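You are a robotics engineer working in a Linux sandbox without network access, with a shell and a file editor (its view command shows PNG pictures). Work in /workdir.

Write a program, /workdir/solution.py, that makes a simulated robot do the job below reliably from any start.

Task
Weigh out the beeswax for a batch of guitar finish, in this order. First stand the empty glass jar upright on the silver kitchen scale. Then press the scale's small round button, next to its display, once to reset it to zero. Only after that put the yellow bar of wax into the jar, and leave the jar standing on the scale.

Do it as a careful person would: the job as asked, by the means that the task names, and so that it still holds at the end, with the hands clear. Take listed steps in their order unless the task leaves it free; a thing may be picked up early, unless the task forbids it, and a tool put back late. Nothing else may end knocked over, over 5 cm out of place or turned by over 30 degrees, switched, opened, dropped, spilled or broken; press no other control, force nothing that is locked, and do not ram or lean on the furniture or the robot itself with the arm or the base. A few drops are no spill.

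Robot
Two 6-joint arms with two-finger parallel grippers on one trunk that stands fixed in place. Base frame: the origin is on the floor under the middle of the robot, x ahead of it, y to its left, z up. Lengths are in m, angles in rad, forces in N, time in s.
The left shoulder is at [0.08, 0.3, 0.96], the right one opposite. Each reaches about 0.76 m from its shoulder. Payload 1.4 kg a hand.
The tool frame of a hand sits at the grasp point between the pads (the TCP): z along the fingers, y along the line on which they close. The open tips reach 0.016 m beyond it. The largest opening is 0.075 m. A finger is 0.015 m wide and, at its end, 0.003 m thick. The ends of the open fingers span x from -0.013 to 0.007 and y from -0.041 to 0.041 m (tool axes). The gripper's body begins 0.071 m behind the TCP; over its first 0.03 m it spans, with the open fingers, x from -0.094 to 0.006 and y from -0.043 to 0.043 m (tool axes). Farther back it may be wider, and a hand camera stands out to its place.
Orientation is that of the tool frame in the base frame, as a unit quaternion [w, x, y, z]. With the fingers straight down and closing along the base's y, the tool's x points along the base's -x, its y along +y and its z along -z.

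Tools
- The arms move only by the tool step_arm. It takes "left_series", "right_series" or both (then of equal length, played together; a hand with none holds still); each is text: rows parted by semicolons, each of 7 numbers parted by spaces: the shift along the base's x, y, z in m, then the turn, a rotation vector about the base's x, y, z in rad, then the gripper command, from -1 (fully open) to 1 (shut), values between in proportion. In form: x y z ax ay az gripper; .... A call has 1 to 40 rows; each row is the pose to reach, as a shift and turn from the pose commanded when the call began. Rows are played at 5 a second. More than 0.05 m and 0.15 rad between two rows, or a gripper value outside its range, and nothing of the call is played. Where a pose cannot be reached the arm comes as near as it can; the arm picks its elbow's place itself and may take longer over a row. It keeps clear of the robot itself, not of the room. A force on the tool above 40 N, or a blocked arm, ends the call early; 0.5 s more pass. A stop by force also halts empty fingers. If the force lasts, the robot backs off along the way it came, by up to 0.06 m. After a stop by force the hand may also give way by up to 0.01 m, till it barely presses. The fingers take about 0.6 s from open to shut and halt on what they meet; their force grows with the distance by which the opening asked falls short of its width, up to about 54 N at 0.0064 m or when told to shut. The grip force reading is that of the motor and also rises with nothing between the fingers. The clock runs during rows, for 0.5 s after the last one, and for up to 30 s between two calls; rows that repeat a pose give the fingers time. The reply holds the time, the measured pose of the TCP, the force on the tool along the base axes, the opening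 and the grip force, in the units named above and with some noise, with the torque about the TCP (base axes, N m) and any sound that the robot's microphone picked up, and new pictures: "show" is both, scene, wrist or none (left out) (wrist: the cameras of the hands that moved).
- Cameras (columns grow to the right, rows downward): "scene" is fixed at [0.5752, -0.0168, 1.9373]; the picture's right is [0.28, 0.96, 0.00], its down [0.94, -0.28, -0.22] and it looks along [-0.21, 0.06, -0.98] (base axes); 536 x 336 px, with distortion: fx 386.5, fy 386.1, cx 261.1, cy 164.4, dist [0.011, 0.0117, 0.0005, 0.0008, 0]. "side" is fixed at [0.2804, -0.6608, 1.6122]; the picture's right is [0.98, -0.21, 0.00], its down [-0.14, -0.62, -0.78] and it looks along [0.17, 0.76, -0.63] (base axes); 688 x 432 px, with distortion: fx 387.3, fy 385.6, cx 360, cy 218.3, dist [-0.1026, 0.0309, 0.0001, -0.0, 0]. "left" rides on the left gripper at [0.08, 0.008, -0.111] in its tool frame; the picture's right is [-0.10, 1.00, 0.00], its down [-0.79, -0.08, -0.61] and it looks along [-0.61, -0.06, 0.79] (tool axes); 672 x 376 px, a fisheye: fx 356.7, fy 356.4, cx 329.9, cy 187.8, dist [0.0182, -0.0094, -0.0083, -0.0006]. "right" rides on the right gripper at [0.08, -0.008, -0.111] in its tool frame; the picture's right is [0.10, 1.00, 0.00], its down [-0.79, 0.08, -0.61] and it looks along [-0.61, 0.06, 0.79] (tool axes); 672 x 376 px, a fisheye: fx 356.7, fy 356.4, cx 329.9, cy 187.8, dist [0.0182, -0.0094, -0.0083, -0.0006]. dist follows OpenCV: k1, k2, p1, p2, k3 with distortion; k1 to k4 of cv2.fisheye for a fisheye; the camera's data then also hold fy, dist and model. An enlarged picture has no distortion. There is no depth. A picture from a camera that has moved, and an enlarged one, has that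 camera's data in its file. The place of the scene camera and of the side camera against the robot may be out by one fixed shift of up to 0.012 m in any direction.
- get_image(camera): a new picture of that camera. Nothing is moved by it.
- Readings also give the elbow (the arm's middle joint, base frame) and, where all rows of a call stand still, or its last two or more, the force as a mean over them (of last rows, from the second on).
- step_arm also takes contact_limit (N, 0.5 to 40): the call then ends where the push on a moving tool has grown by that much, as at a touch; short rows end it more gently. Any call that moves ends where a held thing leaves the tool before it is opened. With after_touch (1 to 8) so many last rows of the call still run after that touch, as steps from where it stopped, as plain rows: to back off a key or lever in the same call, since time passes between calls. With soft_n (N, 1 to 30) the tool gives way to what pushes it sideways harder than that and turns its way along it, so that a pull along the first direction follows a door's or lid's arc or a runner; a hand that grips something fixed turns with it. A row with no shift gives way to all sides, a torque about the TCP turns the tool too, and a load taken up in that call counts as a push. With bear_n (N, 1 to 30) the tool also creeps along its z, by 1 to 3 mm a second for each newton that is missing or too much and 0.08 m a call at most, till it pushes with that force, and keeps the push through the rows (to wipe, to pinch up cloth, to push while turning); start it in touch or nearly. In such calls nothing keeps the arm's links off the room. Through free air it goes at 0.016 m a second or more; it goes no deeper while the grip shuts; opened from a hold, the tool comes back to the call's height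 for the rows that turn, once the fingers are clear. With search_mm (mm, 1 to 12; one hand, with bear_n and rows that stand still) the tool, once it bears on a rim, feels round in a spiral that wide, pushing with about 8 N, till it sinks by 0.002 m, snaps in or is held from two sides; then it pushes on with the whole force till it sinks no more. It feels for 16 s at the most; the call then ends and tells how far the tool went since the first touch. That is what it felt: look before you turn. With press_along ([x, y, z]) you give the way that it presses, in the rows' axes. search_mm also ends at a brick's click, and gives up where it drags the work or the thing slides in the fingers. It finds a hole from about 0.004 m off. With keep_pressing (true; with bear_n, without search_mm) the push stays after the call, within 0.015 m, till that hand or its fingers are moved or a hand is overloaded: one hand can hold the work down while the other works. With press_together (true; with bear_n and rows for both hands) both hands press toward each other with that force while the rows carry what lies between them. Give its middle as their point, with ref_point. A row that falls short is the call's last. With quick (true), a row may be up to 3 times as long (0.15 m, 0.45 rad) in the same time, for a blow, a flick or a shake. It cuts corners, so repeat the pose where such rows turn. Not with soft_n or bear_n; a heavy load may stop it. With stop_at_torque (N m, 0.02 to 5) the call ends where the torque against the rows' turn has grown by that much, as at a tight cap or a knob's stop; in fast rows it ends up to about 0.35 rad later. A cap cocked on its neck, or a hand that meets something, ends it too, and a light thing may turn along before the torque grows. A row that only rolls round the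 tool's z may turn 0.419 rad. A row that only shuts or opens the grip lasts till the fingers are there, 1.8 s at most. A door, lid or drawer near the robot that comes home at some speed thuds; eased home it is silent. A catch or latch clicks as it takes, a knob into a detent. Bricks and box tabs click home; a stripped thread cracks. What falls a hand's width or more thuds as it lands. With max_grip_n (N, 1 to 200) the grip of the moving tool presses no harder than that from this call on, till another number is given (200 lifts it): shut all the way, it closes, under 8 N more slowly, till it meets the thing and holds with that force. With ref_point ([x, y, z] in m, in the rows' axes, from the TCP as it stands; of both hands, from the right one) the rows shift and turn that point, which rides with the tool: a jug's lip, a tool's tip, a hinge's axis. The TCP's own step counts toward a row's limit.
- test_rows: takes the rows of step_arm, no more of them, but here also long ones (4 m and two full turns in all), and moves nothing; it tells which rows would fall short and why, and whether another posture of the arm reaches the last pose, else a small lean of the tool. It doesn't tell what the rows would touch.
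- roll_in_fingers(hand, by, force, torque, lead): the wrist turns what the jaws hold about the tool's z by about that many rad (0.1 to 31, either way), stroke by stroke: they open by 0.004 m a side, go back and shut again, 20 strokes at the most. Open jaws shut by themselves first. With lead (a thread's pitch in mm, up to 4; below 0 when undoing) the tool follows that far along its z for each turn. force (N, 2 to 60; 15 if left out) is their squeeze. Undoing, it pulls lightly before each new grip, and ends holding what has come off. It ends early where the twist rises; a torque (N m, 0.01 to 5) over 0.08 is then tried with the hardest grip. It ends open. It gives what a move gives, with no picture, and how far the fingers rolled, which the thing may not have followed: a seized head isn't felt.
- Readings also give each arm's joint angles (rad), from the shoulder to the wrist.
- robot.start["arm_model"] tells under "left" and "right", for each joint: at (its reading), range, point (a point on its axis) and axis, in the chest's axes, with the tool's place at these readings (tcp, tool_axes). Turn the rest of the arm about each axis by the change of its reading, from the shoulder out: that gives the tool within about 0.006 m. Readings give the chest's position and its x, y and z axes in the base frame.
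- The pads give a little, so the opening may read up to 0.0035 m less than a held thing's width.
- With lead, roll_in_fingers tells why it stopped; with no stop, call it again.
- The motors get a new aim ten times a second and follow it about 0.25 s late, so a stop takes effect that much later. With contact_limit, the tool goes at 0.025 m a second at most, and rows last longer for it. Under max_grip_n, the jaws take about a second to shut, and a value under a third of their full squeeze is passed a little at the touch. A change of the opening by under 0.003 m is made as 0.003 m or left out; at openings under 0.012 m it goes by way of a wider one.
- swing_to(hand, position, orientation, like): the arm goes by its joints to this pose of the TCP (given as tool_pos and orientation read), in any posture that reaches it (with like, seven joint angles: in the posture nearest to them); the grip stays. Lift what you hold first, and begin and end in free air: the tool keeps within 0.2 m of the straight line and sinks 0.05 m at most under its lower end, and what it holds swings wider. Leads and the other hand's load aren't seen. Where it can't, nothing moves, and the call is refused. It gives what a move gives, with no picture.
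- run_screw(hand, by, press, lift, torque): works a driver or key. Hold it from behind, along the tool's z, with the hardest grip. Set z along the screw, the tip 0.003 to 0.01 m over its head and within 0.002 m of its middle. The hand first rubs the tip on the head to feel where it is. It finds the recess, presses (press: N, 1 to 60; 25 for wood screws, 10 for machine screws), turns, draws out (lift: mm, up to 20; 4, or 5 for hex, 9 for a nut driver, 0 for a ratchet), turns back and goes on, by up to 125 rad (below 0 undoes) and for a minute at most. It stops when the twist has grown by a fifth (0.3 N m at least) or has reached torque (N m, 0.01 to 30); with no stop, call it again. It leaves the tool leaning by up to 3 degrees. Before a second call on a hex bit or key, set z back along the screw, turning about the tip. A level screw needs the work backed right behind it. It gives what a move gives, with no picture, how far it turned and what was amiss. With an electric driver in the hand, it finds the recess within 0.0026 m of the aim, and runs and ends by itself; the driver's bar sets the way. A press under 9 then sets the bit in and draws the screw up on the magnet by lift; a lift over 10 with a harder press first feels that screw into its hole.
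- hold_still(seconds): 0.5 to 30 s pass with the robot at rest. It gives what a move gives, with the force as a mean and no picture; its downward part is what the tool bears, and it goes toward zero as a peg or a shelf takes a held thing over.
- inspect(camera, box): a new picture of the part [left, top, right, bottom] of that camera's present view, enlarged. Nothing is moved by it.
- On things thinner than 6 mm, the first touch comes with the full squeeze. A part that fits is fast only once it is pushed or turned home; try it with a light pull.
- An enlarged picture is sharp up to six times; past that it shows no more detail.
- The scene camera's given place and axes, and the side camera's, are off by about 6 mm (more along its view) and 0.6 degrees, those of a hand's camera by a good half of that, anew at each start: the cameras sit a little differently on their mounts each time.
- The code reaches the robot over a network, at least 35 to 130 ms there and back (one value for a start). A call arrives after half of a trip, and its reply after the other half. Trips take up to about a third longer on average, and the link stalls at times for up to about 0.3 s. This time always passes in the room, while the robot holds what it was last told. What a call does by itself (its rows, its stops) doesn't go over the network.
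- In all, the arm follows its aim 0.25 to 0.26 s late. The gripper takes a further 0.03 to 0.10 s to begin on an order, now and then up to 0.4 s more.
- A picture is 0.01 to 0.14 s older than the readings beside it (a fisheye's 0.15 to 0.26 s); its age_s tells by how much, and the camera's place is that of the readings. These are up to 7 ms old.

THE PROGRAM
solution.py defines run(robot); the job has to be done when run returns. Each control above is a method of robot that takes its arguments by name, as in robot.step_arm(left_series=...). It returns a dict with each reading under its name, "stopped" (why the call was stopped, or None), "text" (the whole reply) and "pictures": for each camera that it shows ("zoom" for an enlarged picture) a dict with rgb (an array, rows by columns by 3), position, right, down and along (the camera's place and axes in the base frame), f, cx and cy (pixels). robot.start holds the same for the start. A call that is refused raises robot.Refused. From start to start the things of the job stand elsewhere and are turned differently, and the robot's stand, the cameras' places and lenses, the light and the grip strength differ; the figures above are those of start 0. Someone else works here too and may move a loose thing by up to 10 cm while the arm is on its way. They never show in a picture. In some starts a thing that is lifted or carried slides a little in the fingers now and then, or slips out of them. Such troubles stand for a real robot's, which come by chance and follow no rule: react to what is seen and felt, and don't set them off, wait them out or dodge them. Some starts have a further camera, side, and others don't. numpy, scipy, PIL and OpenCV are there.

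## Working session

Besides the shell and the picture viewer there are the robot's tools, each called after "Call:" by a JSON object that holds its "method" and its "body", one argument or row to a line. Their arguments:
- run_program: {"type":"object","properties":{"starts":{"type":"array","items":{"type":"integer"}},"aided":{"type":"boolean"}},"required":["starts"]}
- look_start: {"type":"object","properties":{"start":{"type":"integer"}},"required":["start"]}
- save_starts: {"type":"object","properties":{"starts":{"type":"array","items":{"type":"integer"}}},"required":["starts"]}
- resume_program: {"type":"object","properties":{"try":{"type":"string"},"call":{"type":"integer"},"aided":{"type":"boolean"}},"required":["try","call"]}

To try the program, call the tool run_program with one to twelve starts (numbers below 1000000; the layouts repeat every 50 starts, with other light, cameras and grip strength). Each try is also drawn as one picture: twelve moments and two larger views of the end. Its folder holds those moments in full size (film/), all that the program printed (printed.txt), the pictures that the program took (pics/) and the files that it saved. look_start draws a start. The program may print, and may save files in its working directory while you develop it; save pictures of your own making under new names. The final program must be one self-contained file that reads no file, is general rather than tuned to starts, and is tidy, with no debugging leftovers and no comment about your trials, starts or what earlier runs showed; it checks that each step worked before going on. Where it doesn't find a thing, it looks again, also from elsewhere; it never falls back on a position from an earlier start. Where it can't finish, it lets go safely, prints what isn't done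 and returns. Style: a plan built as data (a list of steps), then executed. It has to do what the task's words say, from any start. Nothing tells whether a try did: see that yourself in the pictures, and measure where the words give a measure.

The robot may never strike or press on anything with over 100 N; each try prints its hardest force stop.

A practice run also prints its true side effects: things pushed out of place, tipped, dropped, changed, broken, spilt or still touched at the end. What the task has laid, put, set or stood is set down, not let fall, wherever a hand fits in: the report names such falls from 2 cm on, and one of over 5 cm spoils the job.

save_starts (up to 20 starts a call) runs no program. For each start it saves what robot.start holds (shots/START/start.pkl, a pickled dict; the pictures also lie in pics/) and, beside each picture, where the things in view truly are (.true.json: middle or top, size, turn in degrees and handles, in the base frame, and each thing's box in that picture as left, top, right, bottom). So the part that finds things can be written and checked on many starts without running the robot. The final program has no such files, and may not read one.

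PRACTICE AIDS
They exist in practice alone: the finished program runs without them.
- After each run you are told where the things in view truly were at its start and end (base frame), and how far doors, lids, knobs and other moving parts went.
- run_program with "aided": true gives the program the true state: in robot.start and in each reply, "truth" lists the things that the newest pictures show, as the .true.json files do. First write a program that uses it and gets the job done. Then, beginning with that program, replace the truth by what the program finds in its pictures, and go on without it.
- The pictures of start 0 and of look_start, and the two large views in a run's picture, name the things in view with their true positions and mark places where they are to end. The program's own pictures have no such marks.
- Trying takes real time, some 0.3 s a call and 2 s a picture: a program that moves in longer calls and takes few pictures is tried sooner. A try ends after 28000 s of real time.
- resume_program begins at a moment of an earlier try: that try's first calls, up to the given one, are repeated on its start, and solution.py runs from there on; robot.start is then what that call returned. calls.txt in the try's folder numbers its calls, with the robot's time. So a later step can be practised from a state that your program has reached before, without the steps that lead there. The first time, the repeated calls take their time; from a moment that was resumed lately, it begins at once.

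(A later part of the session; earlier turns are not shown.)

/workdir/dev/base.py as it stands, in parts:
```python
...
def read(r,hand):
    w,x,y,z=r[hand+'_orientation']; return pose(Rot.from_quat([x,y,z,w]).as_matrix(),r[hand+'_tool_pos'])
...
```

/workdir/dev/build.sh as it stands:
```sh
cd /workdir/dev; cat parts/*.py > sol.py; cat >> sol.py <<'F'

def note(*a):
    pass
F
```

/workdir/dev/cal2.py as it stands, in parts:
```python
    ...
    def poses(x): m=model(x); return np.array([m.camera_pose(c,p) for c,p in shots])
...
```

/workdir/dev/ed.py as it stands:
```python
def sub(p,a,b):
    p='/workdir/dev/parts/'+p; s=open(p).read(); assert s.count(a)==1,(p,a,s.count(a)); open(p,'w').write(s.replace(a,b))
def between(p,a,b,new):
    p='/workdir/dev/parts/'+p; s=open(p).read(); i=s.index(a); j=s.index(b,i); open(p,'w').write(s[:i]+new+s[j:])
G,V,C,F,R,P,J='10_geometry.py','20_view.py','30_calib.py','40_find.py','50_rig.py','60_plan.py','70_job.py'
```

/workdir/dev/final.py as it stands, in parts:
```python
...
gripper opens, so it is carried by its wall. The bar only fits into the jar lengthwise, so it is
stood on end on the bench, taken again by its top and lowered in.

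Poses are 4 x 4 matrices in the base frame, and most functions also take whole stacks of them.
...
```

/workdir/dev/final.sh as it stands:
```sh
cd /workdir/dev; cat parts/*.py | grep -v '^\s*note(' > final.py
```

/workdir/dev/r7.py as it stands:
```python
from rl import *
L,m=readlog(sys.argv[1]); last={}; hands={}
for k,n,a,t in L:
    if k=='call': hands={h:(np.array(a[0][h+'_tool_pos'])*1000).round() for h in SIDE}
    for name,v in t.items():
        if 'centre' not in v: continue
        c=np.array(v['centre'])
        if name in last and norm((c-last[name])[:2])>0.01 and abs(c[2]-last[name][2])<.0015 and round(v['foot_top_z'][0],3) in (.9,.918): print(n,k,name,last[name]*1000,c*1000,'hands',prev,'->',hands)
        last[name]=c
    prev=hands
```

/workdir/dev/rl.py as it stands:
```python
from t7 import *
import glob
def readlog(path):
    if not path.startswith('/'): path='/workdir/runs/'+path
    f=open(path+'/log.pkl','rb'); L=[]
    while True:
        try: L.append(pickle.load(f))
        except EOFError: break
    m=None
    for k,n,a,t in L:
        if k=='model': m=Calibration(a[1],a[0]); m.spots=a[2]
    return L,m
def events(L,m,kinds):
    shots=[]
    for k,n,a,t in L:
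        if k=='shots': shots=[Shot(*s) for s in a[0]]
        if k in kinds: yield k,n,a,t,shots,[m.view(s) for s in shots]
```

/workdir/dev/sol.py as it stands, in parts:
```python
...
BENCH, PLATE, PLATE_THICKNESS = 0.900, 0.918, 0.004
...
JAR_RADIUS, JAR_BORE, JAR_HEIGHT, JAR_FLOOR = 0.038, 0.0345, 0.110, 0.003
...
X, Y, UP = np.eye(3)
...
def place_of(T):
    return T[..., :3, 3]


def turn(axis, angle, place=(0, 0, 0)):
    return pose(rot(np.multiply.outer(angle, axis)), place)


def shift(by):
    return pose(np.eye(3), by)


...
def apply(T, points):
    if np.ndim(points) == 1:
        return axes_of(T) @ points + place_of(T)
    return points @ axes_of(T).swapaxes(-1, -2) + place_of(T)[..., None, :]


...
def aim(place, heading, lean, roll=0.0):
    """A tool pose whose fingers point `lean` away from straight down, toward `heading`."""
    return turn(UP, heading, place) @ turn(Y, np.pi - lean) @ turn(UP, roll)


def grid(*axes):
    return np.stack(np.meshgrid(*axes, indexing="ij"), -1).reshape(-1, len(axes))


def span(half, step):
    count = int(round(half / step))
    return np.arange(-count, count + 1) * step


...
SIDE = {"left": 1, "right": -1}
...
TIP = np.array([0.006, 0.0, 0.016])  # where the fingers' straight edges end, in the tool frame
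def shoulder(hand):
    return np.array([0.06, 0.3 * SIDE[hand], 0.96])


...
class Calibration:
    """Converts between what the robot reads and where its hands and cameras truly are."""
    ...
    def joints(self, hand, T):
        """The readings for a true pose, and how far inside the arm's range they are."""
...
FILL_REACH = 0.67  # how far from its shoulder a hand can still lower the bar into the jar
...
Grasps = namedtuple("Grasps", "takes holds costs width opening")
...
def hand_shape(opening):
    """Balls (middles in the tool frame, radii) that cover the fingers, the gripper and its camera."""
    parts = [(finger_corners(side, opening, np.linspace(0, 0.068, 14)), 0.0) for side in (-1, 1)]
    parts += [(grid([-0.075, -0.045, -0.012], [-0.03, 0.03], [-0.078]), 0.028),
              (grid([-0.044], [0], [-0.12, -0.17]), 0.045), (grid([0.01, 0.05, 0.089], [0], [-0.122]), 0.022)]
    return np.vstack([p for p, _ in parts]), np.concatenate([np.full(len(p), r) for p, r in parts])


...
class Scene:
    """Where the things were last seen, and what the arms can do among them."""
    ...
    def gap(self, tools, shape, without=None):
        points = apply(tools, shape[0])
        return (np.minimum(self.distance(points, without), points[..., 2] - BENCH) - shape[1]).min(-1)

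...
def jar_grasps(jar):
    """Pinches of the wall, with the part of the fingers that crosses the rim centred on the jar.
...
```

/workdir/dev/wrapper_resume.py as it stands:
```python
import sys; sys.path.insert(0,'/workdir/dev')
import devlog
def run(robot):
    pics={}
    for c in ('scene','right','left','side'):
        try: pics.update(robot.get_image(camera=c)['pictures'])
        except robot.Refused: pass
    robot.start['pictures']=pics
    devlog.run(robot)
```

Call:
{"method": "run_program", "body": {
  "starts": [311,82,385,435,309,414,422,427,413,409,411,401],
  "aided": true
}}

```text
start 311: the program ran to its end; ended at 293 s after 361 calls; force stops 0; side effects: none; picture: runs/036_start311/film.png
truly, at the start (base frame, m): brush jar middle [0.508, 0.128, 0.955], turned -56.0 degrees; kitchen scale middle [0.53, -0.141, 0.909], turned -110.0 degrees; kitchen scale tare button middle [0.43, -0.163, 0.919], slid to -0.0 (shut 0.0, open 0.002); beeswax bar middle [0.544, -0.37, 0.912], turned -180.0 degrees; try square middle [0.762, 0.433, 0.908], turned -88.0 degrees; eraser middle [0.75, 0.3, 0.906], turned -70.0 degrees; pencil middle [0.73, 0.157, 0.904], turned -82.0 degrees
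truly, at the end (base frame, m): brush jar middle [0.531, -0.142, 0.973], turned -54.0 degrees; kitchen scale middle [0.53, -0.141, 0.909], turned -110.0 degrees; kitchen scale tare button middle [0.43, -0.163, 0.919], slid to -0.0 (shut 0.0, open 0.002); beeswax bar middle [0.531, -0.142, 0.957], turned 159.0 degrees
truly, parts that move: kitchen scale tare button slides from 0 (shut) to 2 (open) mm: -0 at the start, -0 to 2 on the way, -0 at the end
Done: the jar stands on the zeroed scale, with the wax in it.

start 82: the program ran to its end; ended at 288 s after 356 calls; force stops 0; side effects: none; picture: runs/036_start82/film.png
truly, at the start (base frame, m): brush jar middle [0.538, 0.24, 0.955], turned -56.0 degrees; kitchen scale middle [0.608, 0.062, 0.909], turned -87.0 degrees; kitchen scale tare button middle [0.525, 0.003, 0.919], slid to -0.0 (shut 0.0, open 0.002); beeswax bar middle [0.638, -0.177, 0.912], turned -52.0 degrees; pencil middle [0.73, 0.257, 0.904], turned -82.0 degrees
truly, at the end (base frame, m): brush jar middle [0.58, 0.055, 0.973], turned -78.0 degrees; kitchen scale middle [0.608, 0.062, 0.909], turned -87.0 degrees; kitchen scale tare button middle [0.525, 0.003, 0.919], slid to -0.0 (shut 0.0, open 0.002); beeswax bar middle [0.582, 0.057, 0.957], turned -123.0 degrees
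truly, parts that move: kitchen scale tare button slides from 0 (shut) to 2 (open) mm: -0 at the start, -0 to 2 on the way, -0 at the end
Done: the jar stands on the zeroed scale, with the wax in it.

start 385: the program ran to its end; ended at 470 s after 530 calls; force stops 0; side effects: none; picture: runs/036_start385/film.png
truly, at the start (base frame, m): brush jar middle [0.612, 0.163, 0.955], turned -150.0 degrees; kitchen scale middle [0.71, -0.076, 0.909], turned -106.0 degrees; kitchen scale tare button middle [0.612, -0.105, 0.919], slid to -0.0 (shut 0.0, open 0.002); beeswax bar middle [0.726, -0.243, 0.912], turned 118.0 degrees; try square middle [0.862, 0.433, 0.908], turned -88.0 degrees
truly, at the end (base frame, m): brush jar middle [0.684, -0.091, 0.973], turned 178.0 degrees; kitchen scale middle [0.71, -0.076, 0.909], turned -106.0 degrees; kitchen scale tare button middle [0.612, -0.105, 0.919], slid to -0.0 (shut 0.0, open 0.002); beeswax bar middle [0.686, -0.091, 0.957], turned -24.0 degrees
truly, parts that move: kitchen scale tare button slides from 0 (shut) to 2 (open) mm: -0 at the start, -0 to 2 on the way, -0 at the end
Done: the jar stands on the zeroed scale, with the wax in it.

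start 435: the program ran to its end; ended at 247 s after 350 calls; force stops 0; side effects: none; picture: runs/036_start435/film.png
truly, at the start (base frame, m): brush jar middle [0.612, 0.163, 0.955], turned -150.0 degrees; kitchen scale middle [0.71, -0.076, 0.909], turned -106.0 degrees; kitchen scale tare button middle [0.612, -0.105, 0.919], slid to -0.0 (shut 0.0, open 0.002); beeswax bar middle [0.726, -0.243, 0.912], turned 118.0 degrees; try square middle [0.862, 0.433, 0.908], turned -88.0 degrees
truly, at the end (base frame, m): brush jar middle [0.752, -0.089, 0.973], turned 172.0 degrees; kitchen scale middle [0.71, -0.076, 0.909], turned -106.0 degrees; kitchen scale tare button middle [0.612, -0.105, 0.919], slid to -0.0 (shut 0.0, open 0.002); beeswax bar middle [0.726, -0.243, 0.912], turned 118.0 degrees
truly, parts that move: kitchen scale tare button slides from 0 (shut) to 2 (open) mm: -0 at the start, -0 to -0 on the way, -0 at the end
Setback (draw back): the right hand fell short
Setback (zero the scale): the jar has been moved
Setback (stand the jar on the scale): no hand can reach the jar where it is
Setback (stand the jar on the scale): no hand can reach the jar where it is
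Setback (stand the jar on the scale): no hand can reach the jar where it is
Setback (stand the jar on the scale): no hand can reach the jar where it is
Setback (stand the jar on the scale): no hand can reach the jar where it is
Not done: stand the jar on the scale; zero the scale; get the wax within reach; stand the wax on end; lower the wax into the jar

start 309: the program ran to its end; ended at 293 s after 352 calls; force stops 0; side effects: none; picture: runs/036_start309/film.png
truly, at the start (base frame, m): brush jar middle [0.507, 0.163, 0.955], turned 75.0 degrees; kitchen scale middle [0.611, -0.179, 0.909], turned -88.0 degrees; kitchen scale tare button middle [0.527, -0.238, 0.919], slid to -0.0 (shut 0.0, open 0.002); beeswax bar middle [0.562, -0.319, 0.912], turned 6.0 degrees; try square middle [0.762, 0.333, 0.908], turned -88.0 degrees
truly, at the end (base frame, m): brush jar middle [0.606, -0.177, 0.973], turned 76.0 degrees; kitchen scale middle [0.611, -0.179, 0.909], turned -88.0 degrees; kitchen scale tare button middle [0.527, -0.238, 0.919], slid to -0.0 (shut 0.0, open 0.002); beeswax bar middle [0.604, -0.179, 0.957], turned 42.0 degrees
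truly, parts that move: kitchen scale tare button slides from 0 (shut) to 2 (open) mm: -0 at the start, -0 to 2 on the way, -0 at the end
Done: the jar stands on the zeroed scale, with the wax in it.

start 414: the program ran to its end; ended at 411 s after 476 calls; force stops 0; side effects: none; picture: runs/036_start414/film.png
truly, at the start (base frame, m): brush jar middle [0.552, 0.167, 0.955], turned -51.0 degrees; kitchen scale middle [0.668, -0.021, 0.909], turned -88.0 degrees; kitchen scale tare button middle [0.584, -0.079, 0.919], slid to -0.0 (shut 0.0, open 0.002); beeswax bar middle [0.445, -0.208, 0.912], turned -155.0 degrees; pencil middle [0.73, 0.257, 0.904], turned -82.0 degrees
truly, at the end (base frame, m): brush jar middle [0.641, -0.029, 0.973], turned -51.0 degrees; kitchen scale middle [0.668, -0.021, 0.909], turned -88.0 degrees; kitchen scale tare button middle [0.584, -0.079, 0.919], slid to -0.0 (shut 0.0, open 0.002); beeswax bar middle [0.643, -0.027, 0.957], turned 91.0 degrees
truly, parts that move: kitchen scale tare button slides from 0 (shut) to 2 (open) mm: -0 at the start, -0 to 1.5 on the way, -0 at the end; bevel locking knob turns from 0 (shut) to 120 (open) degrees: 0 at the start, 0 to 0 on the way, 0 at the end; bevel tongue turns from 0 (shut) to 175 (open) degrees: 9 at the start, 9 to 9 on the way, 9 at the end
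Setback (stand the jar on the scale): stopped in row 7 (left hand): the held thing left the tool; the commanded pose is now the measured one
Setback (zero the scale): the jar has been moved
Done: the jar stands on the zeroed scale, with the wax in it.

start 422: the program ran to its end; ended at 317 s after 367 calls; force stops 0; side effects: none; picture: runs/036_start422/film.png
truly, at the start (base frame, m): brush jar middle [0.579, 0.342, 0.955], turned 50.0 degrees; kitchen scale middle [0.552, 0.073, 0.909], turned -92.0 degrees; kitchen scale tare button middle [0.464, 0.021, 0.919], slid to -0.0 (shut 0.0, open 0.002); beeswax bar middle [0.481, -0.196, 0.912], turned -55.0 degrees; pencil middle [0.73, 0.257, 0.904], turned -82.0 degrees
truly, at the end (base frame, m): brush jar middle [0.538, 0.07, 0.973], turned 50.0 degrees; kitchen scale middle [0.552, 0.073, 0.909], turned -92.0 degrees; kitchen scale tare button middle [0.464, 0.021, 0.919], slid to -0.0 (shut 0.0, open 0.002); beeswax bar middle [0.538, 0.071, 0.957], turned -88.0 degrees
truly, parts that move: kitchen scale tare button slides from 0 (shut) to 2 (open) mm: -0 at the start, -0 to 2 on the way, -0 at the end
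Done: the jar stands on the zeroed scale, with the wax in it.

start 427: the program ran to its end; ended at 297 s after 336 calls; force stops 0; side effects: none; picture: runs/036_start427/film.png
truly, at the start (base frame, m): brush jar middle [0.497, 0.233, 0.955], turned -155.0 degrees; kitchen scale middle [0.577, 0.04, 0.909], turned -83.0 degrees; kitchen scale tare button middle [0.499, -0.025, 0.919], slid to -0.0 (shut 0.0, open 0.002); beeswax bar middle [0.47, -0.172, 0.912], turned -91.0 degrees; pencil middle [0.68, 0.257, 0.904], turned -82.0 degrees; eraser middle [0.7, 0.4, 0.906], turned -70.0 degrees; try square middle [0.712, 0.533, 0.908], turned -88.0 degrees
truly, at the end (base frame, m): brush jar middle [0.558, 0.03, 0.973], turned 178.0 degrees; kitchen scale middle [0.577, 0.04, 0.909], turned -83.0 degrees; kitchen scale tare button middle [0.499, -0.025, 0.919], slid to -0.0 (shut 0.0, open 0.002); beeswax bar middle [0.56, 0.032, 0.957], turned 50.0 degrees
truly, parts that move: kitchen scale tare button slides from 0 (shut) to 2 (open) mm: -0 at the start, -0 to 2 on the way, -0 at the end
Done: the jar stands on the zeroed scale, with the wax in it.

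start 413: the program ran to its end; ended at 331 s after 355 calls; force stops 0; side effects: none; picture: runs/036_start413/film.png
truly, at the start (base frame, m): brush jar middle [0.644, 0.277, 0.955], turned -171.0 degrees; kitchen scale middle [0.568, 0.017, 0.909], turned -94.0 degrees; kitchen scale tare button middle [0.478, -0.032, 0.919], slid to -0.0 (shut 0.0, open 0.002); beeswax bar middle [0.624, -0.345, 0.912], turned -138.0 degrees; try square middle [0.762, 0.433, 0.908], turned -88.0 degrees; pencil middle [0.73, 0.157, 0.904], turned -82.0 degrees; eraser middle [0.75, 0.3, 0.906], turned -70.0 degrees
truly, at the end (base frame, m): brush jar middle [0.555, 0.008, 0.973], turned -174.0 degrees; kitchen scale middle [0.568, 0.017, 0.909], turned -94.0 degrees; kitchen scale tare button middle [0.478, -0.032, 0.919], slid to -0.0 (shut 0.0, open 0.002); beeswax bar middle [0.551, 0.009, 0.957], turned 174.0 degrees
truly, parts that move: kitchen scale tare button slides from 0 (shut) to 2 (open) mm: -0 at the start, -0 to 2 on the way, -0 at the end; bevel tongue turns from 0 (shut) to 175 (open) degrees: 9 at the start, 9 to 9 on the way, 9 at the end
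Done: the jar stands on the zeroed scale, with the wax in it.

start 409: the program ran to its end; ended at 300 s after 339 calls; force stops 0; side effects: none; picture: runs/036_start409/film.png
truly, at the start (base frame, m): brush jar middle [0.507, 0.163, 0.955], turned 75.0 degrees; kitchen scale middle [0.611, -0.179, 0.909], turned -88.0 degrees; kitchen scale tare button middle [0.527, -0.238, 0.919], slid to -0.0 (shut 0.0, open 0.002); beeswax bar middle [0.562, -0.319, 0.912], turned 6.0 degrees; try square middle [0.762, 0.333, 0.908], turned -88.0 degrees
truly, at the end (base frame, m): brush jar middle [0.6, -0.18, 0.973], turned 76.0 degrees; kitchen scale middle [0.611, -0.179, 0.909], turned -88.0 degrees; kitchen scale tare button middle [0.527, -0.238, 0.919], slid to -0.0 (shut 0.0, open 0.002); beeswax bar middle [0.596, -0.178, 0.957], turned -19.0 degrees
truly, parts that move: kitchen scale tare button slides from 0 (shut) to 2 (open) mm: -0 at the start, -0 to 2 on the way, -0 at the end
Done: the jar stands on the zeroed scale, with the wax in it.

start 411: the program ran to its end; ended at 365 s after 424 calls; force stops 0; side effects: none; picture: runs/036_start411/film.png
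truly, at the start (base frame, m): brush jar middle [0.508, 0.128, 0.955], turned -56.0 degrees; kitchen scale middle [0.53, -0.141, 0.909], turned -110.0 degrees; kitchen scale tare button middle [0.43, -0.163, 0.919], slid to -0.0 (shut 0.0, open 0.002); beeswax bar middle [0.544, -0.37, 0.912], turned -180.0 degrees; try square middle [0.762, 0.433, 0.908], turned -88.0 degrees; eraser middle [0.75, 0.3, 0.906], turned -70.0 degrees; pencil middle [0.73, 0.157, 0.904], turned -82.0 degrees
truly, at the end (base frame, m): brush jar middle [0.528, -0.141, 0.973], turned -49.0 degrees; kitchen scale middle [0.53, -0.141, 0.909], turned -110.0 degrees; kitchen scale tare button middle [0.43, -0.163, 0.919], slid to -0.0 (shut 0.0, open 0.002); beeswax bar middle [0.528, -0.14, 0.957], turned 119.0 degrees
truly, parts that move: kitchen scale tare button slides from 0 (shut) to 2 (open) mm: -0 at the start, -0 to 2 on the way, -0 at the end
Setback (stand the wax on end): stopped in row 1 (right hand): the held thing left the tool; the commanded pose is now the measured one
Setback (stand the wax on end): stopped in row 7 (right hand): the held thing left the tool; the commanded pose is now the measured one
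Done: the jar stands on the zeroed scale, with the wax in it.

start 401: the program ran to its end; ended at 314 s after 350 calls; force stops 0; side effects: none; picture: runs/036_start401/film.png
truly, at the start (base frame, m): brush jar middle [0.53, 0.27, 0.955], turned 108.0 degrees; kitchen scale middle [0.543, -0.14, 0.909], turned -113.0 degrees; kitchen scale tare button middle [0.442, -0.157, 0.919], slid to -0.0 (shut 0.0, open 0.002); beeswax bar middle [0.487, -0.304, 0.912], turned 176.0 degrees; try square middle [0.662, 0.433, 0.908], turned -88.0 degrees; eraser middle [0.65, 0.3, 0.906], turned -70.0 degrees; pencil middle [0.63, 0.157, 0.904], turned -82.0 degrees
truly, at the end (base frame, m): brush jar middle [0.541, -0.142, 0.973], turned 91.0 degrees; kitchen scale middle [0.543, -0.14, 0.909], turned -113.0 degrees; kitchen scale tare button middle [0.442, -0.157, 0.919], slid to -0.0 (shut 0.0, open 0.002); beeswax bar middle [0.54, -0.143, 0.957], turned -158.0 degrees
truly, parts that move: kitchen scale tare button slides from 0 (shut) to 2 (open) mm: -0 at the start, -0 to 2 on the way, -0 at the end; bevel locking knob turns from 0 (shut) to 120 (open) degrees: 0 at the start, 0 to 0 on the way, 0 at the end
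Done: the jar stands on the zeroed scale, with the wax in it.
```

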